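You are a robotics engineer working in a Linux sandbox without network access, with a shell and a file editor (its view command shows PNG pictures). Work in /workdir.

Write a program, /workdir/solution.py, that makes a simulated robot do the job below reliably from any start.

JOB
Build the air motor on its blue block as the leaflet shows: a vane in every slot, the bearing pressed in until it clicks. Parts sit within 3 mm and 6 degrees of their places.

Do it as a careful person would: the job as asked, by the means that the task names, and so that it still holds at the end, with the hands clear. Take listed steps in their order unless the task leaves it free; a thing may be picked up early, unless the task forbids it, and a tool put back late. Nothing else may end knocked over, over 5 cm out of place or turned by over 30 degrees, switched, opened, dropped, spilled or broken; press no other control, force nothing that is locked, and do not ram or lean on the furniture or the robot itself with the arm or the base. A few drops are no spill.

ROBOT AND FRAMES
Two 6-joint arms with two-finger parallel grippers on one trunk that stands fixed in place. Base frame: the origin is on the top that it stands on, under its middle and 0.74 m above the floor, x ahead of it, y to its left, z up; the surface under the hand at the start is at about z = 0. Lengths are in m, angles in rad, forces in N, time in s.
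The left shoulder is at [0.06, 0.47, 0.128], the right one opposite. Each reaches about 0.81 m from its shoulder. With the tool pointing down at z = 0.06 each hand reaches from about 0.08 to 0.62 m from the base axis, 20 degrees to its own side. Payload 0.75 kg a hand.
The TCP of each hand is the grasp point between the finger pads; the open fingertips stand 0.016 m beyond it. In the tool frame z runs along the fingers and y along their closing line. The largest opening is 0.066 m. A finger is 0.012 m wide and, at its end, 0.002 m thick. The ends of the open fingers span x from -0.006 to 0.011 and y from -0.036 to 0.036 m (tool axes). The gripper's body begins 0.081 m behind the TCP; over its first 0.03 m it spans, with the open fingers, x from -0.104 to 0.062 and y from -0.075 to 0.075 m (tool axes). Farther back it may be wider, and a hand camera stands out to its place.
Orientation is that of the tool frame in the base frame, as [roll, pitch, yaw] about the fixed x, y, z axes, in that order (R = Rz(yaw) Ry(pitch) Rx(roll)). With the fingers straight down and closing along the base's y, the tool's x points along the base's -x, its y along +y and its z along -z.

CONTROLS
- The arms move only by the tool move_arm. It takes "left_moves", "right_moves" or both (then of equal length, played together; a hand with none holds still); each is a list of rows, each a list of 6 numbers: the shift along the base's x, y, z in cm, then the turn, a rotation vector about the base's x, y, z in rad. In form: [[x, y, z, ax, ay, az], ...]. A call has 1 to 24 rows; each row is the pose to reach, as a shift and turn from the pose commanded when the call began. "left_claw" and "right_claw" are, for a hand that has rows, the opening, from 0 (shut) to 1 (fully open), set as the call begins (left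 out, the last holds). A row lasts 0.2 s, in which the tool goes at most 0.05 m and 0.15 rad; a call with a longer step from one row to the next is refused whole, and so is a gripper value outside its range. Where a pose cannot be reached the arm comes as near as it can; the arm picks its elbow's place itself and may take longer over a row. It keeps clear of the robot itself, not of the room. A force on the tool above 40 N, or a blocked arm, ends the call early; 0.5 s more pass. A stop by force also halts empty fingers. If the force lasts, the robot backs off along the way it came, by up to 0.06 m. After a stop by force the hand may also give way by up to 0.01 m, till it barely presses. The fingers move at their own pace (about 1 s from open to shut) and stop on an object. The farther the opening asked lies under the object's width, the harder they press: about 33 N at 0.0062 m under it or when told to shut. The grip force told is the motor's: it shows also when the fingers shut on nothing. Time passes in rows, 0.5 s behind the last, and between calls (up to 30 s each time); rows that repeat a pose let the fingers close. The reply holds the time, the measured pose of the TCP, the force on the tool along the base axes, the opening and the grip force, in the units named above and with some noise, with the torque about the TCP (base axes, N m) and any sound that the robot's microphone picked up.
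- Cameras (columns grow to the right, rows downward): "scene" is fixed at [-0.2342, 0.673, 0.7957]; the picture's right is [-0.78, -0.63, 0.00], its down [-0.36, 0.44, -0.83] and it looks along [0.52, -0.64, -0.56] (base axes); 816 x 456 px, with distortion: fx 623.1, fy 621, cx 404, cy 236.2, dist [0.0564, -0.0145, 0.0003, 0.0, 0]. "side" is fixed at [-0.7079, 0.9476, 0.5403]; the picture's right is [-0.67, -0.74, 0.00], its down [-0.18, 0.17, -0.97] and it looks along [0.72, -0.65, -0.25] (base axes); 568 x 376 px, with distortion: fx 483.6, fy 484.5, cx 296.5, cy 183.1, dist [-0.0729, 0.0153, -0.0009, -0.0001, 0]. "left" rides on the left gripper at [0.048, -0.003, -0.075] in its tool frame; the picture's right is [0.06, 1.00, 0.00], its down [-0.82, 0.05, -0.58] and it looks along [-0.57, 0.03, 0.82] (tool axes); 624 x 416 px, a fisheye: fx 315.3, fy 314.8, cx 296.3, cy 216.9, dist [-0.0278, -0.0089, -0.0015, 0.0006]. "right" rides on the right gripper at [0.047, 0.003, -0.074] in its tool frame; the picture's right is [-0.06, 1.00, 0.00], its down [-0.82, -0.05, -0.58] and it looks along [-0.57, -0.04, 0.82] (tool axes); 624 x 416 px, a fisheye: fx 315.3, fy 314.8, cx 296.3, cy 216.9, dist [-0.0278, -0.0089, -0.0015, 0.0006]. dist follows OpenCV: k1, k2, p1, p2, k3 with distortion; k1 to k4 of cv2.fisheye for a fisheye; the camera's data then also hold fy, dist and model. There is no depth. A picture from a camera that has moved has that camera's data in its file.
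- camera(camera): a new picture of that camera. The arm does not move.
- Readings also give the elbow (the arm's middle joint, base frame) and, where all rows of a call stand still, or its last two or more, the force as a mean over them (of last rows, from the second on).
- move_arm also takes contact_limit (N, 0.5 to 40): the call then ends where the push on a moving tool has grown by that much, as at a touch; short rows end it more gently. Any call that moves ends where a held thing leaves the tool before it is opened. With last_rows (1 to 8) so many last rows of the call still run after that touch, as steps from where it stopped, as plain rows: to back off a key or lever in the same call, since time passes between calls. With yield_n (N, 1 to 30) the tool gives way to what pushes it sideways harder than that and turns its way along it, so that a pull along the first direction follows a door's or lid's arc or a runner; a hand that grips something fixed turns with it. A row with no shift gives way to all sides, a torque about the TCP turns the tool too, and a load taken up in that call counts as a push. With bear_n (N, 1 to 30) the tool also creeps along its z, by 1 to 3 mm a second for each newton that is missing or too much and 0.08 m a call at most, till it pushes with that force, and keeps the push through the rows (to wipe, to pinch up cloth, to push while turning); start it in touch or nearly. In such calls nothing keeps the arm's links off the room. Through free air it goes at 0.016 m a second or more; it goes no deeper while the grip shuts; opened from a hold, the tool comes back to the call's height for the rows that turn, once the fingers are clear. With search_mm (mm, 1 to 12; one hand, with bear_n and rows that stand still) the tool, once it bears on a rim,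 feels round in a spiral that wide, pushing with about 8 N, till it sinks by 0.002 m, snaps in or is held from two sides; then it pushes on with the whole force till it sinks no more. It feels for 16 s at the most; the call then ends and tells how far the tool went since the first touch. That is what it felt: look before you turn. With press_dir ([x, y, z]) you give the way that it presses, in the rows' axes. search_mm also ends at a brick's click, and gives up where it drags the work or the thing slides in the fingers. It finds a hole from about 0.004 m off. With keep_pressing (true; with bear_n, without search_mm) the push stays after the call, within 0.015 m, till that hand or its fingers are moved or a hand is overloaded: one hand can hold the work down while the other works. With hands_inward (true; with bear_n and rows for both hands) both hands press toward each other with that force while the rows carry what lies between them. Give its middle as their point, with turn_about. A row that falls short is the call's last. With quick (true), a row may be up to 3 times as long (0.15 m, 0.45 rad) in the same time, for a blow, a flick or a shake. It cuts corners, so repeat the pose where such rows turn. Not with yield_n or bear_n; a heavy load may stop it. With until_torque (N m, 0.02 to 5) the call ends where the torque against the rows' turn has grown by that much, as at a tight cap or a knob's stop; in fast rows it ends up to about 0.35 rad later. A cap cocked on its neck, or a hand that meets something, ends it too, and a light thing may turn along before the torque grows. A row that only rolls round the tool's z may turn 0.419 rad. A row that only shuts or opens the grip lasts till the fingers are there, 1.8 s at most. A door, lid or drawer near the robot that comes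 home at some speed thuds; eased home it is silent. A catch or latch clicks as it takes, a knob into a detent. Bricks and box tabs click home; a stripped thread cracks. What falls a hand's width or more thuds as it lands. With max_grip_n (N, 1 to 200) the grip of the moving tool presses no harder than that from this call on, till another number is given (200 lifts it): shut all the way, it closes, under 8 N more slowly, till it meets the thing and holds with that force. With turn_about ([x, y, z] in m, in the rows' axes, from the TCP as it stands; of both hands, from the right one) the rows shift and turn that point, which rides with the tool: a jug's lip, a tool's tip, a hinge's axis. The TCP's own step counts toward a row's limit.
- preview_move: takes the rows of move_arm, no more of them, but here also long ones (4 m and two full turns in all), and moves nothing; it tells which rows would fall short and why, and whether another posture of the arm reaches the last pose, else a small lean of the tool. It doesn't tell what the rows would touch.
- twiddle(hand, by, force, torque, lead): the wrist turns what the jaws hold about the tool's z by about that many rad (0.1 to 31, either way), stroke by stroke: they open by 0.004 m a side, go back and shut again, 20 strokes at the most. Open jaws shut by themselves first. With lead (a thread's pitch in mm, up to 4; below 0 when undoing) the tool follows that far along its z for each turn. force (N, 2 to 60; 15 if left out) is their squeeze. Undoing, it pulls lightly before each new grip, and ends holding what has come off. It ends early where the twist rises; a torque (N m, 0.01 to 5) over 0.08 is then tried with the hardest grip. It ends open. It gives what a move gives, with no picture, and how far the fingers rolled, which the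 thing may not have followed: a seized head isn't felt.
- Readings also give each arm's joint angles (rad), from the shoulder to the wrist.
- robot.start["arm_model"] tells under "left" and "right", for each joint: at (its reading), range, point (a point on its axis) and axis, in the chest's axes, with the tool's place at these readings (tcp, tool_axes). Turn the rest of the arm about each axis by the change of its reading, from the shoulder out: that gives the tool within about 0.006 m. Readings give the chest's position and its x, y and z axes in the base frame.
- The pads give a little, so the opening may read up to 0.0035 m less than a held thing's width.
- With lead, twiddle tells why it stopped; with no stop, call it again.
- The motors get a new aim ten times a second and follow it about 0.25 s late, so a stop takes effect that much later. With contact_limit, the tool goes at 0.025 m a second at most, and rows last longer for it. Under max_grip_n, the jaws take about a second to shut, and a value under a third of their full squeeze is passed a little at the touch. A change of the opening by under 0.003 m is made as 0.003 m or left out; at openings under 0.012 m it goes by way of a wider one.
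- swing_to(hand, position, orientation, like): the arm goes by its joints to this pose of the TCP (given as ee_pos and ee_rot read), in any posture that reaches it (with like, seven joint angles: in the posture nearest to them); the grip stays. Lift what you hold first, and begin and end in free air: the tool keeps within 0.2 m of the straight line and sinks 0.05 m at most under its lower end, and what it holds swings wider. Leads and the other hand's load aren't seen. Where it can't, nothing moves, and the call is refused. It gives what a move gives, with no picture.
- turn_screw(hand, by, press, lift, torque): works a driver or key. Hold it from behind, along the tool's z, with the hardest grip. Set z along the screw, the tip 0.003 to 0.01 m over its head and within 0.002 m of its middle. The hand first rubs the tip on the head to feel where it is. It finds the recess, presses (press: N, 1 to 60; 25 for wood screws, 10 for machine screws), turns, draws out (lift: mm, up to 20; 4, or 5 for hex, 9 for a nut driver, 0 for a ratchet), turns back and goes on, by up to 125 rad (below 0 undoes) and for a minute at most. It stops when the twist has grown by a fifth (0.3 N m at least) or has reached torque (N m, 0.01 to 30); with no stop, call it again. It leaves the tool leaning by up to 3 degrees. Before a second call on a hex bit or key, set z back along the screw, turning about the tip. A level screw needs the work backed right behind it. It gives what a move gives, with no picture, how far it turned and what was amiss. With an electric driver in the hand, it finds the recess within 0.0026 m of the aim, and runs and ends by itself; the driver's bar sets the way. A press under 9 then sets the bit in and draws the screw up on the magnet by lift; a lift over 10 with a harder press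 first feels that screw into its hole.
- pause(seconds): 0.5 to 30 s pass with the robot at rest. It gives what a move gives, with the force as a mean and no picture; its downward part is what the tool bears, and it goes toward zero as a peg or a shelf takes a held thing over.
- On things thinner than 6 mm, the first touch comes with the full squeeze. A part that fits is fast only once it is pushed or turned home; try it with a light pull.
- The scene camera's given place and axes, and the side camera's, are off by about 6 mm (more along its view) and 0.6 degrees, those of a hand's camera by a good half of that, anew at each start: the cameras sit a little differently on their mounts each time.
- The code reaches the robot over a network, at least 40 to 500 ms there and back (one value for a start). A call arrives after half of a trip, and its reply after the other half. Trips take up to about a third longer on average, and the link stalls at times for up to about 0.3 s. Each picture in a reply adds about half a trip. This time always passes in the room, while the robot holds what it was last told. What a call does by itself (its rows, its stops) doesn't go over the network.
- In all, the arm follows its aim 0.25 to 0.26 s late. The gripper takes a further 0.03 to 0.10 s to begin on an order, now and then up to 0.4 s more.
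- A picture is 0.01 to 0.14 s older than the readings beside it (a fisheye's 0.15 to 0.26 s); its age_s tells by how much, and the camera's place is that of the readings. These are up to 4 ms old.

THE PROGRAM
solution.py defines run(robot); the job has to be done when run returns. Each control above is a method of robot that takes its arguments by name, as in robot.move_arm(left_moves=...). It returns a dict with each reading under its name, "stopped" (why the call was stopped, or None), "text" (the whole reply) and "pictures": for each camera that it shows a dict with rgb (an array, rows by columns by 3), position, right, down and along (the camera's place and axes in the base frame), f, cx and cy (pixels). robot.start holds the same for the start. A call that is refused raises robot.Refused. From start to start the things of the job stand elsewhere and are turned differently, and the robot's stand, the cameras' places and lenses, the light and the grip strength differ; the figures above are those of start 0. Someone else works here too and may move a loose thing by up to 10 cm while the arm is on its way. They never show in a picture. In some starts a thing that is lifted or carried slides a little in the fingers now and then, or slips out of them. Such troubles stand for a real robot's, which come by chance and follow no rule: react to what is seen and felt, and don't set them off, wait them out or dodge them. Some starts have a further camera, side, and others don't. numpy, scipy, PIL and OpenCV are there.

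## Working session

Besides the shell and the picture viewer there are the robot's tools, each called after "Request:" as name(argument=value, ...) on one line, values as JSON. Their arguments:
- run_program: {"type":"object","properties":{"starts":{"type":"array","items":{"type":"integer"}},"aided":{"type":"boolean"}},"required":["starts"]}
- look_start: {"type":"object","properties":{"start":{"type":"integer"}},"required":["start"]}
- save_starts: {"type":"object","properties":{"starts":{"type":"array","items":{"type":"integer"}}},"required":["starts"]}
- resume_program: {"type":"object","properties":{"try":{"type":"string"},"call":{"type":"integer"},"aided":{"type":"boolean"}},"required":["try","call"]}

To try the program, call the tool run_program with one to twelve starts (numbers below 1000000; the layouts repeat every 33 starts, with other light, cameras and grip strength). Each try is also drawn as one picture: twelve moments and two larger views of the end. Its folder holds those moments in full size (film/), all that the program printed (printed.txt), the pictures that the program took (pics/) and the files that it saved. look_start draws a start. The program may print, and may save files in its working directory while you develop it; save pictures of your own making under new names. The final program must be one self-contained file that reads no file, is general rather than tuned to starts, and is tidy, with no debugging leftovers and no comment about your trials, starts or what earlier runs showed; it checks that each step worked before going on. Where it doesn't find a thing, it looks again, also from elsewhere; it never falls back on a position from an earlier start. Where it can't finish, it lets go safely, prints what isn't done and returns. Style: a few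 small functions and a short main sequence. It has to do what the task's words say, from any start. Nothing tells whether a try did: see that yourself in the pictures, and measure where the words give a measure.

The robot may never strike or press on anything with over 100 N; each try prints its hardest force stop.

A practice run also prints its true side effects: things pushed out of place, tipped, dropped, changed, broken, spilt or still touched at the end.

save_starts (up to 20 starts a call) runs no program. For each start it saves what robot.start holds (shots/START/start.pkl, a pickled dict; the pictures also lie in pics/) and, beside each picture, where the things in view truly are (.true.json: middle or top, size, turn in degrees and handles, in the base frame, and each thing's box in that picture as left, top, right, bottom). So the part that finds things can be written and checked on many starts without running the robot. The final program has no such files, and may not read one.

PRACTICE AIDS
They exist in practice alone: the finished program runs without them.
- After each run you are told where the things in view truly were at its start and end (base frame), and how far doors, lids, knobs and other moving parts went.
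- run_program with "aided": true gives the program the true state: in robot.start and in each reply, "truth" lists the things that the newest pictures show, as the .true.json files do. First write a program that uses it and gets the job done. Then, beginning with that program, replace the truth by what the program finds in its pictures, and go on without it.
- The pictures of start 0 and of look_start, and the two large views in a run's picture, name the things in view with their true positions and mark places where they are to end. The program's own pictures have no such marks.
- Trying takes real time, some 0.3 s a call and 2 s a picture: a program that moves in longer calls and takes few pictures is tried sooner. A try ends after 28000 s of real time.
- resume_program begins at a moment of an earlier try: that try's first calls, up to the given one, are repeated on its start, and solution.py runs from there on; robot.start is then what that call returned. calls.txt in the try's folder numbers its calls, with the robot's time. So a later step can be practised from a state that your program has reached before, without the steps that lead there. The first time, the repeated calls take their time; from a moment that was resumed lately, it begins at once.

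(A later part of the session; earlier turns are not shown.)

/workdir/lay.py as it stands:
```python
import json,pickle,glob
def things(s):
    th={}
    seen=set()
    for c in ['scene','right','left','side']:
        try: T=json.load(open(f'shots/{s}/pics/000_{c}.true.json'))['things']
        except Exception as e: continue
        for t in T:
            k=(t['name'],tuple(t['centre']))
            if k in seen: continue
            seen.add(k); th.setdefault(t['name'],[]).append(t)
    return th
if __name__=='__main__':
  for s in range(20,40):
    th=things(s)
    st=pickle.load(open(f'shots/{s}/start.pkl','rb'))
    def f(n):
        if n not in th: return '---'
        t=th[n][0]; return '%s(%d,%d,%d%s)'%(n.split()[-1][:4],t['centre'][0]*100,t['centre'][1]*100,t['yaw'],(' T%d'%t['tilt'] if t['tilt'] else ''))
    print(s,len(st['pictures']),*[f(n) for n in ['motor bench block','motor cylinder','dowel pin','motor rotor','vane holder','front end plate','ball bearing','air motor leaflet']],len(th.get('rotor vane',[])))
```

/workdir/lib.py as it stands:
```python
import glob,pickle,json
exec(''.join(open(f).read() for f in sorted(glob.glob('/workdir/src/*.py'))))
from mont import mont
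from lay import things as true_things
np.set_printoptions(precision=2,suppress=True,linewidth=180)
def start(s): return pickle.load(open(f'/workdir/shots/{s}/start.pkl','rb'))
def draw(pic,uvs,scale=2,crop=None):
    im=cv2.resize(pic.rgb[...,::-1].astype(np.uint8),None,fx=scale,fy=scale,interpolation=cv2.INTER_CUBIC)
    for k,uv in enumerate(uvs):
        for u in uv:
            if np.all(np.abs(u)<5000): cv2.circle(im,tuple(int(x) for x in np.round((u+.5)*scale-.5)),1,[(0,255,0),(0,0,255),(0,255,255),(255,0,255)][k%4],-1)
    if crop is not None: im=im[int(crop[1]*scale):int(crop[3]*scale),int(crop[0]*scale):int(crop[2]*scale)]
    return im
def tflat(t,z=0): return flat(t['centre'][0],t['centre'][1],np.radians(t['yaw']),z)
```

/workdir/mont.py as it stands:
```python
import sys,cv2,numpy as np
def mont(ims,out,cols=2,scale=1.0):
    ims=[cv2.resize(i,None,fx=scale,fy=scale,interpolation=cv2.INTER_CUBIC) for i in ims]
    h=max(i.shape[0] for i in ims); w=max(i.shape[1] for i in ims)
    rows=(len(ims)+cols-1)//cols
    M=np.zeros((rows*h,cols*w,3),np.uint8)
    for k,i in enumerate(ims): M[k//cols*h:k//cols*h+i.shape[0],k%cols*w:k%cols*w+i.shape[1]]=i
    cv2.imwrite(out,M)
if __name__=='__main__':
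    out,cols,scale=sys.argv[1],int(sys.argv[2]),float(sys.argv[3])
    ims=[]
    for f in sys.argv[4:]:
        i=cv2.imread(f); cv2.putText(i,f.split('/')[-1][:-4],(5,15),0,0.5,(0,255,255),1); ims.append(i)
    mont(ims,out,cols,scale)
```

```bash
cd /workdir; rm -f v/a.png; cat >> dev_hooks.py <<'E'
_log = open('log.txt', 'w', buffering=1)
_print = print
def print(*a, **k): _print(*a, **k, file=_log)
E
cat >> lib.py <<'E'
class _U(pickle.Unpickler):
    def persistent_load(s,k): return None if k=='robot' else globals()[k[2:]]
def load(run,tag):
    st=_U(open(sorted(glob.glob(f'/workdir/runs/{run}*/state_{tag}.pkl'))[-1],'rb')).load()[0]
    for p in st.get('pics',[])+([st['scene']] if 'scene' in st else []): p.rgb=p.rgb.astype(np.float32); p.mask=p.mask.astype(np.float32)
    return st
E
grep -v '^\.$' runs/015_start4/printed.txt | cut -c1-150 | head -20; python - <<'E'
from lib import *
st=load('015_start4','survey')
mont([(p.rgb*(0.4+0.6*p.mask[...,None]))[...,::-1].astype(np.uint8) for p in st['pics']]+[cv2.resize(st['scene'].rgb[...,::-1].astype(np.uint8),(624,349))],'v/a.png',4,0.55)
E
```

```text
leaflet 0.8231040318806966 [ 0.34 -0.05] -1.5399999999999996
block 0.7944192220998365 [ 0.14 -0.16] 1.98
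[1 c7]calibrate [(168, 168), (76, 70)] [-6.8 -0.4 -5.8 60.2 17.7 -6.  -0.  -1.6 -5.7  0.  -4.5  0.7 -2.4  2.5]
[2 c10]calibrate [(162, 153), (76, 71)] [-2.  -2.1 -3.  61.1 14.4 56.6 -0.3 -1.1 -5.7 -0.  -4.5  0.4 -2.6  2.8]
[3 c13]calibrate [(168, 168), (76, 72)] [ 4.2 -3.1 -2.5 59.7 14.1 58.2 -0.5 -1.  -5.7  0.  -4.5  1.2 -2.3  2.6]
[4 c16]calibrate [(168, 168), (76, 75)] [ 2.4 -3.4 -2.6 59.8 14.5 57.3 -0.6 -0.9 -5.8  0.  -4.5  0.9 -1.9  2.7]
[5 c19]calibrate [(161, 158), (76, 73)] [ 2.1 -3.6 -2.6 59.5 15.  58.8 -0.6 -0.8 -5.7  0.  -4.5  0.7 -2.3  2.7]
[6 c22]calibrate [(160, 159), (76, 73)] [ 2.3 -3.9 -2.  59.7 14.6 59.4 -0.6 -1.  -5.8  0.  -4.5  0.8 -2.1  2.7]
[ 149.35 -147.89] 112.99307688282202
[7 c41]calibrate [(168, 56), (76, 55)] [-1.8  1.4 -4.2 12.6 10.8 10.4 -0.  -1.1  0.1  0.4  1.5  1.8  3.3 -0.2]
[8 c46]calibrate [(138, 67), (76, 66)] [ -3.2   3.7  12.8   7.8 -44.6   0.8   0.7   3.6   0.3   0.4   1.7   2.3   2.2   0.1]
[9 c48]calibrate [(154, 80), (76, 66)] [ -1.5   3.8   7.4   7.6 -23.  -23.7   0.7   2.1   0.2   0.4   1.7   2.1   3.5   0.2]
[10 c51]calibrate [(156, 124), (76, 71)] [-18.6   2.5   5.9  31.8  -7.5 -19.3   0.5   1.7   0.3   0.5   1.6   3.4   2.2   0.2]
[11 c53]calibrate [(158, 104), (76, 69)] [-22.2   4.7   1.5  38.8   0.3 -27.    1.    0.5   0.2   0.5   1.7   3.8   2.8   0. ]
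[12 c55]calibrate [(156, 127), (76, 70)] [-25.1   6.5  -2.5  43.8   7.4 -33.3   1.4  -0.7   0.2   0.5   1.7   4.1   3.    0. ]
[ 143.04 -168.74] 116.86310213335024
CHECKPOINT survey call 67
```

View /workdir/v/a.png

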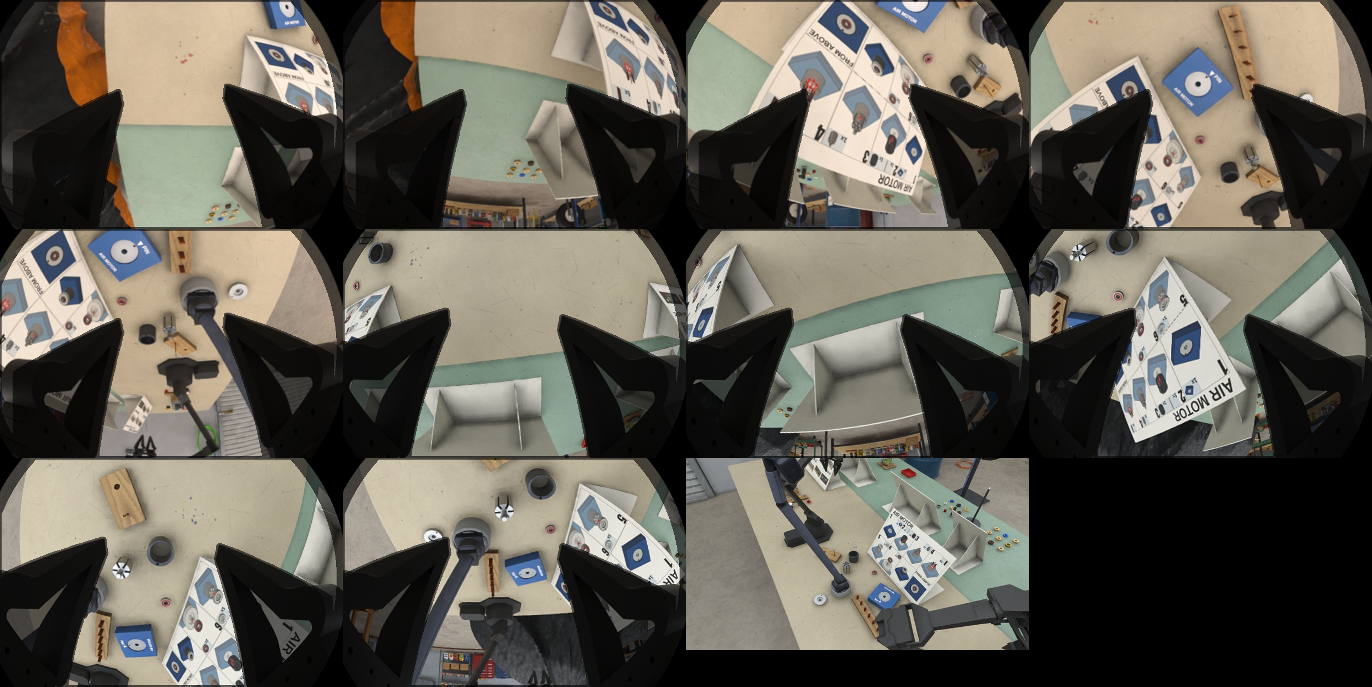

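```bash
cd /workdir && wc src/*.py && cat build.sh && cat src/a_geometry.py src/b_pictures.py
```

```text
   99   402  2822 src/a_geometry.py
  120   836  6370 src/b_pictures.py
  197  1203  9263 src/c_outlines.py
  186  1153  9640 src/d_arm.py
   99   637  5222 src/e_finding.py
   78   433  3465 src/f_steps.py
  779  4664 36782 total
#!/bin/bash
# build.sh [dev files...]: concatenates src/ (+ dev files) into solution.py
cd /workdir; cat src/*.py "$@" > solution.py; python -c "import ast;ast.parse(open('solution.py').read())"
"""Builds the air motor on its blue block: cylinder and pin, rotor, six vanes, front plate, bearing."""
import cv2
import numpy as np
from scipy.linalg import block_diag
from scipy.spatial.transform import Rotation

MM = 1e-3
TURN = 2 * np.pi


class Trouble(Exception):
    """A step could not be finished."""


# ---------------------------------------------------------------- poses

def pose(shift=(0, 0, 0), turn=(0, 0, 0)):
    """Homogeneous matrix from a shift and a rotation vector."""
    T = np.eye(4)
    T[:3, :3] = cv2.Rodrigues(np.array(turn, float))[0]
    T[:3, 3] = shift
    return T


def flat(x, y, yaw, z=0.0):
    return pose((x, y, z), (0, 0, yaw))


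def up(height):
    return pose((0, 0, height))


def spin(yaw):
    return pose(turn=(0, 0, yaw))


def inverse(T):
    U = np.eye(4)
    U[:3, :3] = T[:3, :3].T
    U[:3, 3] = -T[:3, 3] @ T[:3, :3]
    return U


def apply(T, points):
    return np.asarray(points, float) @ T[:3, :3].T + T[:3, 3]


def turn_of(T):
    return Rotation.from_matrix(T[:3, :3]).as_rotvec()


def yaw_of(T):
    return np.arctan2(T[1, 0] - T[0, 1], T[0, 0] + T[1, 1])


def tilt_of(T):
    return np.arccos(np.clip(T[2, 2], -1, 1))


def bearing_of(vector):
    return np.arctan2(vector[1], vector[0])


def wrap(angle, period=TURN):
    return (angle + period / 2) % period - period / 2


def pointing_down(yaw, lean=0.0):
    """Tool orientation whose camera looks towards yaw; the fingers lean that way by lean."""
    return spin(yaw) @ pose(turn=(0, np.pi - lean, 0))


# ---------------------------------------------------------------- arm geometry

UPPER_ARM, FOREARM, HAND = np.array([0.06, 0, 0.3]), 0.3, 0.2
LOWEST = np.array([-3.0, -1.75, 0.25, -2.9, 0.2, -2.95])
HIGHEST = np.array([3.0, 1.19, 3.0, 2.9, 2.14, 2.95])


def tool_at(shoulder, q):
    """TCP pose for the six joint angles."""
    upper = pose(shoulder, (0, 0, q[0])) @ pose(turn=(0, q[1], 0))
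    wrist = upper @ pose(UPPER_ARM, (0, q[2], 0)) @ pose((0, 0, FOREARM), (0, 0, q[3])) @ pose(turn=(0, q[4], 0))
    return wrist @ pose((0, 0, HAND), (0, 0, q[5]))


def joints_for(shoulder, T):
    """Joint angles (elbow up) for a TCP pose; NaN where it is out of reach."""
    w = T[:3, 3] - HAND * T[:3, 2] - shoulder
    d, upper = np.linalg.norm(w), np.linalg.norm(UPPER_ARM)
    if not 0.02 < d < upper + FOREARM:
        return np.full(6, np.nan)
    waist, slope = bearing_of(w), np.arctan2(np.hypot(w[0], w[1]), w[2])
    lift = slope - np.arccos((upper ** 2 + d * d - FOREARM ** 2) / (2 * upper * d)) - np.arctan2(*UPPER_ARM[::2])
    fore = slope + np.arccos((FOREARM ** 2 + d * d - upper ** 2) / (2 * FOREARM * d))
    M = (spin(waist) @ pose(turn=(0, fore, 0))).T @ T
    return np.array([waist, lift, fore - lift, bearing_of(M[:, 2]), tilt_of(M), np.arctan2(M[2, 1], -M[2, 0])])


# ---------------------------------------------------------------- pictures

class Picture:
    def __init__(self, data):
        self.rgb = np.asarray(data['rgb']).astype(np.float32)
        self.eye = pose(data['position'])
        self.eye[:3, :3] = Rotation.from_matrix(np.array([data[k] for k in ('right', 'down', 'along')]).T).as_matrix()
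        self.focal = np.array([data['f'], data.get('fy', data['f'])])
        self.middle = np.array([data['cx'], data['cy']])
        self.dist = np.append(data.get('dist', []), np.zeros(5))
        self.fisheye = data.get('model') == 'fisheye'
        self.mask = np.zeros(self.rgb.shape[:2], np.float32)
        self.mask[3:-3, 3:-3] = 1
        if self.fisheye:
            v, u = np.indices(self.mask.shape)
            self.mask[np.hypot(u - self.middle[0], v - self.middle[1]) > self.focal[0]] = 0

    def pixels(self, X):
        """Pixels of points given in the camera's frame."""
        k = self.dist
        if self.fisheye:
            r = np.hypot(X[..., 0], X[..., 1]) + 1e-12
            t = np.minimum(np.arctan2(r, X[..., 2]), 1.4)
            gain = t * np.polyval([k[3], k[2], k[1], k[0], 1], t * t) / r
            return X[..., :2] * gain[..., None] * self.focal + self.middle
        xy = np.clip(X[..., :2] / np.maximum(X[..., 2:], 1e-3), -1.2, 1.2)
        gain = np.polyval([k[4], k[1], k[0], 1], np.sum(xy * xy, -1))
        return xy * gain[..., None] * self.focal + self.middle

    def sample(self, image, uv):
        uv = uv.astype(np.float32)
        return cv2.remap(image, uv[..., 0], uv[..., 1], cv2.INTER_LINEAR, borderMode=cv2.BORDER_CONSTANT)

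    def cover(self, X):
        """Masks the picture from a finger's outline down to the lower edge."""
        uv = self.pixels(X)
        polygon = np.vstack([uv, [uv[-1, 0], 999], [uv[0, 0], 999]]).round().astype(np.int32)
        cv2.fillPoly(self.mask, [polygon], 0)
        cv2.polylines(self.mask, [polygon], False, 0, 5)

    def edges(self, outline, reach):
        """The strongest fitting edge within reach pixels across each point of an outline in the camera's frame."""
        uv = self.pixels(outline[:, :3])
        along = self.pixels(outline[:, :3] + 1e-4 * outline[:, 3:6]) - uv
        along /= np.linalg.norm(along, axis=-1, keepdims=True) + 1e-12
        normal = along[:, ::-1] * [-1, 1]
        steps = np.arange(-reach - 2.5, reach + 2.51, 0.5)
        grid = uv[:, None] + steps[:, None] * normal[:, None]
        profile = sum(self.sample(self.rgb, grid + k * along[:, None]) for k in (-1, 0, 1)) / 3
        kernel = np.arange(-2, 2.1, 0.5)
        kernel = -kernel * np.exp(-kernel ** 2)
        fall = np.lib.stride_tricks.sliding_window_view(profile, 9, axis=1) @ (2 * kernel / np.abs(kernel).sum())
        free = self.sample(self.mask, grid[:, 4:-4]) > 0.99
        strength, steps = contrast(fall, outline[:, None, 6:]), steps[4:-4]
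        a, b, c = strength[:, :-2], strength[:, 1:-1], strength[:, 2:]
        peaks = np.sqrt(np.maximum(b - 3, 0)) * (b >= a) * (b > c) * free[:, 1:-1]
        best = np.arange(len(uv)), np.argmax(peaks * np.exp(-0.5 * (steps[1:-1] / reach) ** 2), 1)
        a, b, c = a[best], b[best], c[best]
        offset = steps[best[1] + 1] + 0.25 * np.clip((a - c) / np.minimum(a - 2 * b + c, -1e-6), -1, 1)
        return uv + offset[:, None] * normal, normal, free[:, len(steps) // 2], peaks[best] > 0


def contrast(fall, colours):
    """How far a colour falls: along the given weights, or in any way where these are zero."""
    grey = fall.mean(-1)
    anyway = np.sqrt(grey ** 2 + 2 * np.sum((fall - grey[..., None]) ** 2, -1))
    return np.where(np.any(colours != 0, -1), np.sum(fall * colours, -1), anyway)


def hidden(points, eye, drum):
    """Which points an upright drum (radius, low, high in mm) hides from the eye."""
    radius, low, high = (np.array(drum) + [-0.4, 0.4, -0.4]) * MM
    ray = eye - points
    first, last = np.clip(np.sort((np.array([[low], [high]]) - points[:, 2]) / (ray[:, 2] + 1e-12), 0), 0, 1)
    nearest = np.clip(-np.sum(points[:, :2] * ray[:, :2], 1) / (np.sum(ray[:, :2] ** 2, 1) + 1e-12), first, last)
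    return (first < last) & (np.linalg.norm(points[:, :2] + nearest[:, None] * ray[:, :2], axis=1) < radius)


def visible_outlines(things, frames):
    """Each thing's outline in its own frame, without what the things hide of it."""
    outlines = []
    for thing, frame in zip(things, frames):
        outline = thing.outline(inverse(frame)[:3, 3] / MM)
        for other, back in zip(things, map(inverse, frames)):
            for drum in other.drums:
                outline = outline[~hidden(apply(back @ frame, outline[:, :3]), back[:3, 3], drum)]
        outlines.append(outline)
    return outlines


def adjust(picture, things, frames, cov, reaches):
    """Fits x, with prior covariance cov, so that the things' outlines at frames(x) lie on the picture's edges.

    Each outline may also look a little thicker or thinner than it is.
    Returns x, its covariance, and for each thing how many outline points are in view and how many fit.
    """
    n, count = len(cov), len(things)
    root, z = np.linalg.cholesky(cov) @ np.eye(n, n + count), np.zeros(n + count)
    for reach in reaches:
        outlines = visible_outlines(things, frames(root @ z))
        owner = np.repeat(np.arange(count), [len(outline) for outline in outlines])
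        found, normal, seen, ok = picture.edges(np.vstack(list(map(placed, frames(root @ z), outlines))), reach)

        def misses(y):
            points = np.vstack([apply(T, outline[:, :3]) for T, outline in zip(frames(root @ y), outlines)])
            return np.sum((picture.pixels(points) - found) * normal, 1) + 0.25 * y[n + owner]

        before = misses(z)
        J = np.stack([(misses(z + d) - before) / 1e-3 for d in 1e-3 * np.eye(len(z))], 1)
        step = np.zeros(len(z))
        for scale in reach / np.array([2, 3, 4, 4]):
            weight = (seen & ok) / (1 + ((before + J @ step) / scale) ** 2) ** 2 / scale ** 2
            H = (J.T * weight) @ J + np.eye(len(z))
            step = -np.linalg.solve(H, (J.T * weight) @ before + z)
        z = z + step
    fits = seen & ok & (np.abs(misses(z)) < 1)
    counts = [(int(seen[owner == k].sum()), int(fits[owner == k].sum())) for k in range(count)]
    return root @ z, root @ np.linalg.inv(H) @ root.T, counts
```

```bash
cd /workdir && cat src/c_outlines.py src/d_arm.py
```

```text
# ---------------------------------------------------------------- outlines (sizes in mm)

ANY, BRIGHT = np.zeros(3), np.ones(3) / 3
BLUE, RED, BRASS, BROWN = np.array([[-1, 0, 1], [1, -0.5, -0.5], [0.8, 0, -1], [1, -1.4, 0]])
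STEEL = np.array([0, 0, 1.0])


def curve(points, tangents, colour):
    """Outline rows: point, tangent, and the colour that falls from the tangent's left to its right."""
    return np.hstack([points * MM, np.broadcast_to(tangents, points.shape), np.broadcast_to(colour, points.shape)])


def arc(middle, radius, colour, n, start=0.0, end=TURN):
    a = start + (end - start) * (np.arange(n) + 0.5) / n
    out = np.stack([np.cos(a), np.sin(a), 0 * a], 1)
    return curve(np.array(middle) + radius * out, np.cross([0, 0, 1], out), colour)


def line(a, b, colour, n):
    a, b = np.array(a, float), np.array(b, float)
    return curve(a + (b - a) * (np.arange(n)[:, None] + 0.5) / n, (b - a) / np.linalg.norm(b - a), colour)


def oblong(x, y, z, colour, spacing):
    corners = np.array([(x, -y, z), (x, y, z), (-x, y, z), (-x, -y, z), (x, -y, z)])
    return np.vstack([line(a, b, colour, max(1, int(np.linalg.norm(b - a) / spacing)))
                      for a, b in zip(corners, corners[1:])])


def flanks(eye, radius, low, high, colour, n, foot=0):
    """The two lines where an eye sees the side of an upright round bar end, and foot points of its lower rim."""
    half = np.arccos(min(radius / (np.hypot(eye[0], eye[1]) + 1e-9), 1))
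    ends = bearing_of(eye) + np.array([-half, half])
    (x0, x1), (y0, y1) = radius * np.cos(ends), radius * np.sin(ends)
    rows = np.vstack([line((x1, y1, low), (x1, y1, high), colour, n), line((x0, y0, high), (x0, y0, low), colour, n),
                      arc((0, 0, low), radius, colour, foot, *ends)])
    return rows if half > 0.3 else rows[:0]


def box_rim(eye, half, colour, spacing):
    """The rim of a box that stands on the origin, as an eye sees it."""
    half, middle = np.array(half), np.array([0, 0, half[2]])
    faces = np.vstack([np.eye(3), -np.eye(3)])
    facing = faces @ (eye - middle) > np.tile(half, 2)
    rows = []
    for front in faces[facing]:
        for back in faces[~facing]:
            along, centre = np.cross(front, back) * half, middle + (front + back) * half
            if along.any():
                rows.append(line(centre - along, centre + along, colour, int(2 * np.abs(along).max() / spacing) + 1))
    return np.vstack(rows)


def placed(T, outline):
    return np.hstack([apply(T, outline[:, :3]), outline[:, 3:6] @ T[:3, :3].T, outline[:, 6:]])


def block_outline(eye):
    return np.vstack([oblong(60, 55, 34, BLUE, 5), arc((0, 0, 31.55), 28.66, [1, 0, 0], 50),
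                      arc((0, 0, 31.55), 6.3, -BRIGHT, 16), arc((0, 24.7, 31.55), 2.17, -BRIGHT, 10)])


def cylinder_outline(eye):
    return np.vstack([arc((0, 0, 45), 29, ANY, 50), arc((0, -2.95, 45), 23.5, ANY, 40),
                      arc((0, 24.7, 45), 2.22, -BRIGHT, 12), flanks(eye, 29, 0, 45, ANY, 8, 16)])


def rotor_face():
    sector = np.vstack([line((8.7, 2.2, 56), (18.4, 2.2, 56), BRIGHT, 4), line((18.4, -2.2, 56), (8.7, -2.2, 56), BRIGHT, 4),
                        arc((0, 0, 56), 19.35, STEEL, 5, 0.2, TURN / 6 - 0.2)])
    return np.vstack([placed(spin(k * TURN / 6), sector) for k in range(6)])


def rotor_outline(eye):
    return np.vstack([rotor_face(), arc((0, 0, 83), 4.9, ANY, 14), flanks(eye, 6, 59, 80, ANY, 6)])


def plate_outline(eye):
    return np.vstack([arc((0, 0, 12), 28.75, STEEL, 50), arc((0, 0, 12), 14.9, -BRIGHT, 30),
                      arc((0, 24.75, 12), 2.45, -BRIGHT, 12)])


def bearing_outline(eye):
    return np.vstack([arc((0, 0, 8), 11.5, RED, 36), arc((0, 0, 8), 8.23, -RED, 26), arc((0, 0, 8), 6.42, ANY, 16)])


def pin_outline(eye):
    ends = [arc((0, 0, z), 1.6, BRASS, 4, a - 1, a + 1) for z, a in ((0.2, bearing_of(eye)), (68, bearing_of(-eye)))]
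    return np.vstack([flanks(eye, 2, 1, 67, BRASS, 24)] + ends)


def vane_outline(eye):
    return box_rim(eye, (5.5, 1.5, 22), BROWN, 1.6)


def pin_stand_outline(eye):
    return np.vstack([oblong(65, 32, 19, -BLUE, 5), arc((-30, 0, 19), 6.4, -BRIGHT, 16)])


def vane_holder_outline(eye):
    return oblong(112, 23, 18, -BLUE, 5)


def finger_edges(opening, sign):
    """Corners along one finger's silhouette in the hand camera, in the tool frame."""
    corners = np.array([(-31.9, 8.5, -69.4), (-16.64, 4.21, -27.05), (-1.36, -0.08, 15.27), (8.56, 0.33, 16.43),
                        (14.77, 15.39, -15.99), (21, 30.5, -48.4)])
    return (corners + [0, opening / MM / 2, 0]) * [1, sign, 1]


def fingers_outline(opening):
    return np.vstack([line(*finger_edges(opening, sign)[k:k + 2], sign * BRIGHT, n)
                      for sign in (1, -1) for k, n in ((1, 16), (2, 6), (3, 16))])


def leaflet_outline(eye):
    return np.vstack([line((-210, -96 + 153 * k, 262 * k), (210, -96 + 153 * k, 262 * k), ANY, 22) for k in np.linspace(0, 1, 16)])


# ---------------------------------------------------------------- the things

TIPS = pose((0.0036, 0, 0.012))


class Thing:
    """Something seen by its outline. Its pose counts from its parent: the table (None), a hand or another thing.

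    drums are its solid round parts; pattern holds the level edges to search for, at the given turns and step;
    mark is a dark spot that tells how it is turned, among the turns at multiples of the mark's last number.
    """

    def __init__(self, name, outline, drums=(), pattern=(), turns=(0,), step=0.002, mark=None):
        self.name, self.outline, self.drums, self.mark = name, outline, drums, mark
        self.pattern, self.turns, self.step = pattern, turns, step
        self.put(None, None, np.zeros(6))

    def put(self, parent, at, spread):
        self.parent, self.at, self.cov = parent, at, np.diag(np.square(spread) + 1e-12)
        self.seen = self.fitting = 0
        return self

    def doubt(self, spread):
        self.cov = self.cov + np.diag(np.square(spread))

    def shifted(self, x):
        """Held things slide and turn about the fingertips, others about their own origin."""
        change = pose(x[:3], x[3:])
        return TIPS @ change @ inverse(TIPS) @ self.at if isinstance(self.parent, Arm) else self.at @ change

    @property
    def pose(self):
        return self.at if self.parent is None else self.parent.pose @ self.at

    @property
    def points(self):
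        return apply(self.pose, self.outline(np.array([200, 100, 300]))[:, :3])

    @property
    def found(self):
        return self.fitting >= max(12, 0.45 * self.seen)


class Bench:
    """The two arms and what is known of the things on the table."""

    def __init__(self, robot):
        self.robot, self.arms = robot, [Arm(robot, side, self) for side in ('right', 'left')]
        self.leaflet = Thing('leaflet', leaflet_outline, turns=np.arange(-2, -1.15, 0.02), step=0.005, pattern=[
            line((-210, -96, 2), (210, -96, 2), STEEL, 30), line((210, 57, 262), (-210, 57, 262), STEEL, 30)])
        self.block = Thing('block', block_outline, turns=np.arange(0, np.pi, 0.06), step=0.003,
                           pattern=[oblong(60, 55, 34, BLUE, 8), arc((0, 0, 32), 29, -BLUE, 30)],
                           mark=(0, 24.7, 31.5, np.pi / 2))
        self.holder = Thing('vane holder', vane_holder_outline, turns=np.arange(0, np.pi, 0.04), step=0.003,
                            pattern=[oblong(112, 23, 18, -BLUE, 7)])
        self.stand = Thing('pin stand', pin_stand_outline, turns=np.arange(0, np.pi, 0.06), step=0.003,
                           pattern=[oblong(65, 32, 19, -BLUE, 7)], mark=(-30, 0, 19, np.pi))
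        self.cylinder = Thing('cylinder', cylinder_outline, [(29, 0, 45)], mark=(0, 24.7, 45, 0.01), pattern=[
            arc((0, 0, 45), 29, -BRIGHT, 40), arc((0, 0, 0), 29, -BRIGHT, 40), arc((0, 0, 45), 29, BLUE, 30),
            arc((0, 0, 45), 23, -BLUE, 20)])
        self.plate = Thing('front plate', plate_outline, [(28.7, 0, 12)], mark=(0, 24.7, 12, 0.01), step=0.0015, pattern=[
            arc((0, 0, 12), 29, BLUE, 40), arc((0, 0, 12), 29, BRIGHT, 30), arc((0, 0, 6), 6.5, -BRIGHT, 12)])
        self.rotor = Thing('rotor', rotor_outline, [(19.3, 12, 56), (6, 0, 82)], turns=np.arange(8) * TURN / 48, step=0.0015,
                           pattern=[rotor_face(), arc((0, 0, 56), 19.5, BLUE, 24)])
        self.bearing = Thing('bearing', bearing_outline, [(13.8, 0, 8)], step=0.0012,
                             pattern=[arc((0, 0, 8), 11.8, RED, 30), arc((0, 0, 8), 7.8, -RED, 20)])
        self.loose = [self.block, self.holder, self.stand, self.cylinder, self.plate, self.rotor, self.bearing]
        self.pin = Thing('pin', pin_outline, [(2, 0, 68)])
        self.vanes = [Thing('vane', vane_outline) for _ in range(6)]

    def obstacles(self, *but):
        """Points on the camera pole and on all known things that are not in a hand."""
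        pole = [arc((0, 0, z), 46 if z < 60 else 22, ANY, 12)[:, :3] for z in range(20, 700, 20)]
        things = [thing for thing in [self.leaflet, *self.loose, self.pin, *self.vanes]
                  if thing.at is not None and thing not in but and thing.parent not in self.arms]
        return np.vstack(pole + [thing.points for thing in things])


# ---------------------------------------------------------------- the arms

WIDE, NEAR, FINE = (30, 20, 12, 8, 4, 2.5, 2.5), (10, 6, 4, 2.5, 2.5), (5, 3, 2.5)
OPEN = 0.066
HAND_BOXES = np.array([[(-104, -75, -150), (62, 75, -81)], [(-40, -40, -240), (40, 40, -150)],
                       [(-35, -68, -81), (24, 68, -27)], [(-17, -48, -27), (15, 48, 0)]]) * MM
FRICTION = np.array([3, 15, 10, 3, 5, 5]) * 1e-3


class Arm:
    """One arm with its camera. It learns how the true hand differs from the readings and from the commands."""

    def __init__(self, robot, side, bench):
        self.robot, self.side, self.bench, self.reply = robot, side, bench, robot.start
        self.shoulder = np.add(robot.start['chest position'], robot.start['arm_model'][side]['point'][1])
        self.command = self.reading
        self.mount = inverse(self.reading) @ Picture(robot.start['pictures'][side]).eye
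        self.errors, self.slack = np.zeros(14), np.zeros(6)
        self.lag, self.way = np.array([0, -2, 14, 0, 0, 0]) * 1e-3, np.zeros(6)
        self.aim, self.parked = self.joints, False

    @property
    def reading(self):
        T = pose(self.reply[self.side + '_ee_pos'])
        T[:3, :3] = Rotation.from_euler('xyz', self.reply[self.side + '_ee_rot']).as_matrix()
        return T

    @property
    def joints(self):
        return joints_for(self.shoulder, self.reading)

    @property
    def opening(self):
        return self.reply[self.side + '_gripper_width']

    @property
    def pose(self):
        return self.hand_at(self.joints + self.slack, self.errors)

    def hand_at(self, q, errors):
        """True hand pose for joint readings; errors are six joint offsets, two sags and the camera's seat."""
        sag = [0, errors[6] * np.sin(q[1] + 0.2), errors[7] * np.sin(q[1] + q[2]), 0, 0, 0]
        return tool_at(self.shoulder, q + errors[:6] + sag)

    def readings_for(self, T):
        q = joints_for(self.shoulder, T)
        return q - self.errors[:6] - [0, self.errors[6] * np.sin(q[1] + 0.2), self.errors[7] * np.sin(q[1] + q[2]), 0, 0, 0]

    def eye_at(self, hand, errors):
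        return hand @ self.mount @ pose(errors[8:11], errors[11:14])

    # seeing

    def picture(self, fingers_hidden=True):
        picture = Picture(self.robot.camera(camera=self.side)['pictures'][self.side])
        picture.eye = self.eye_at(self.pose, self.errors)
        for sign in (1, -1) if fingers_hidden else ():
            corners = finger_edges(self.opening, sign)
            rim = np.vstack([line(a, b, ANY, 8) for a, b in zip(corners, corners[1:])])[:, :3]
            picture.cover(apply(inverse(picture.eye) @ self.pose, rim))
        return picture

    def frames(self, things, errors, slack, shifts):
        """The things in the camera's frame, for a guess at all that is unknown."""
        world = {self: self.hand_at(self.joints + slack, errors)}
        for thing, shift in zip(things, np.reshape(shifts, (-1, 6))):
            base = np.eye(4) if thing.parent is None else world[thing.parent] if thing.parent in world else thing.parent.pose
            world[thing] = base @ thing.shifted(shift)
        camera = inverse(self.eye_at(world[self], errors))
        return [camera @ world[thing] for thing in things]

    def look(self, *things, reaches=FINE, picture=None):
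        """Measures the things (parents first) and the hand's own slack in one picture."""
        cov = block_diag(np.eye(6) * 0.002 ** 2, *[thing.cov for thing in things])
        x, cov, counts = adjust(picture or self.picture(), things,
                                lambda x: self.frames(things, self.errors, self.slack + x[:6], x[6:]), cov, reaches)
        self.slack = self.slack + x[:6]
        for k, thing in enumerate(things):
            own = slice(6 + 6 * k, 12 + 6 * k)
            thing.seen, thing.fitting = counts[k]
            if thing.found:
                thing.at, thing.cov = thing.shifted(x[own]), cov[own, own]
        return all(thing.found for thing in things)

    # moving

    def send(self, poses, **options):
        """Plays poses as rows; where the robot had its own say, the command is taken up again from the readings."""
        rows = [[*(100 * (T[:3, 3] - self.command[:3, 3])), *turn_of(T @ inverse(self.command))] for T in poses]
        self.reply = self.robot.move_arm(**{self.side + '_moves': np.array(rows).tolist()}, **options)
        self.command = poses[-1]
        if self.reply['stopped'] or 'bear_n' in options:
            self.aim = self.joints
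            self.command = tool_at(self.shoulder, self.aim + self.way * FRICTION - self.lag)
        return not self.reply['stopped']

    def follow(self, waypoints, **options):
        """Goes through joint readings; each joint is commanded ahead by as much as its friction holds it back."""
        if np.isnan(waypoints).any():
            raise Trouble('a place is out of reach')
        poses, q, rest = [], joints_for(self.shoulder, self.command), self.aim
        for self.aim in waypoints:
            turning = np.abs(self.aim - rest) > 0.002
            self.way, rest = np.where(turning, np.sign(self.aim - rest), self.way), np.where(turning, self.aim, rest)
            goal = np.clip(self.aim + self.way * FRICTION - self.lag, LOWEST, HIGHEST)
            n = 1 + int(max(np.abs(goal - q) @ [0.75, 0.75, 0.5, 0.2, 0.2, 0] / 0.045, np.abs(goal - q).sum() / 0.14))
            poses += [tool_at(self.shoulder, q + (goal - q) * k / n) for k in range(1, n + 1)]
            q = goal
        return all(self.send(poses[k:k + 24], **options) for k in range(0, len(poses), 24))

    def learn(self, gain=1.0):
        """Takes what the joints have fallen short of their aim as the lag to expect."""
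        short = gain * (self.joints + self.slack - self.aim)
        self.aim, self.lag = self.aim + short, self.lag + short

    def grip(self, opening):
        self.send([self.command] * 2, **{self.side + '_claw': float(np.clip(opening / OPEN, 0, 1))})

    def above(self, q, height):
        """The same posture, raised from the shoulder till the TCP is at least that high."""
        for _ in range(3):
            tcp = self.hand_at(q, self.errors)[:3, 3]
            q = q - [0, max(height - tcp[2], 0) / max(np.linalg.norm(tcp - self.shoulder), 0.2), 0, 0, 0, 0]
        return q

    def way_down(self, T, height):
        """Joint readings that end at T with every joint last turning its usual way, so that friction repeats."""
        way = [self.readings_for(up(height * share) @ T) for share in (1, 1, 1, 0.9, 0.6, 0.3, 0)]
        return np.array(way) - np.outer([0, 1, 0.4, 0, 0, 0, 0], [0.009, 0, 0, 0.01, 0, 0.012])

    def clearance(self, q, obstacles, boxes=HAND_BOXES):
        """The least distance of the hand and forearm from the obstacles and the table."""
        hand = self.hand_at(q, self.errors)
        points = apply(inverse(hand), obstacles)[:, None]
        gaps = np.linalg.norm(np.maximum(np.maximum(boxes[:, 0] - points, points - boxes[:, 1]), 0), axis=2)
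        elbow = apply(pose(self.shoulder, (0, 0, q[0])) @ pose(turn=(0, q[1], 0)), UPPER_ARM)
        forearm = apply(hand, [0, 0, -HAND]) - elbow
        along = np.clip((obstacles - elbow) @ forearm / FOREARM ** 2, 0, 1)
        lowest = hand[2, 3] + np.min(boxes[0] * hand[2, :3], axis=0).sum()
        return min(gaps.min(), lowest, np.linalg.norm(elbow + along[:, None] * forearm - obstacles, axis=1).min() - 0.035)

    def drawn_in(self, q):
        return np.array([q[0], -0.35, 1.95, 0, 1.55, q[5]])

    def route(self, goal):
        """The lowest way to a posture that keeps clear, swung round at full reach or with the hand drawn in."""
        obstacles, routes = self.bench.obstacles(), []
        for height in (0.2, 0.26, 0.33):
            for corners in ([self.aim, goal], [self.aim, self.drawn_in(self.aim), self.drawn_in(goal), goal]):
                way = [self.above(q, height) for a, b in zip(corners, corners[1:])
                       for q in np.linspace(a, b, 2 + int(np.abs(b - a)[:5].max() / 0.12))]
                room = min(self.clearance(q, obstacles) for q in way)
                if room > 0.035:
                    return way
                routes.append((room, way))
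        return max(routes, key=lambda route: route[0])[1]

    def travel(self, T):
        """Goes over everything and comes down to T; the other arm makes way."""
        for other in self.bench.arms:
            if other is not self:
                other.park()
        way = self.way_down(T, 0.025)
        near = np.linalg.norm(self.pose[:2, 3] - T[:2, 3]) < 0.02 and np.abs(way[0] - self.aim)[3:].max() < 0.3
        self.slack, self.parked = np.zeros(6), False
        if not self.follow([*([] if near else self.route(way[0])), *way]):
            raise Trouble('the arm met something on its way')
        self.learn()

    def park(self):
        if not self.parked:
            goal = np.array([0.45 * np.sign(self.shoulder[1]), -0.5, 1.7, 0, 1.9, 0])
            self.parked = self.follow([*self.route(goal), goal])

    def approach(self, T):
        self.follow(self.way_down(T, 0.018))

    def straight(self, T, step=0.004, **options):
        """Moves in a straight line from where the hand is aimed to T."""
        start = self.hand_at(self.aim, self.errors)
        shift, turn = T[:3, 3] - start[:3, 3], turn_of(inverse(start) @ T)
        n = 1 + int(max(np.linalg.norm(shift) / step, np.linalg.norm(turn) / (8 * step)))
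        return self.follow([self.readings_for(pose(shift * s) @ start @ pose(turn=turn * s))
                            for s in np.arange(1, n + 1) / n], **options)
```

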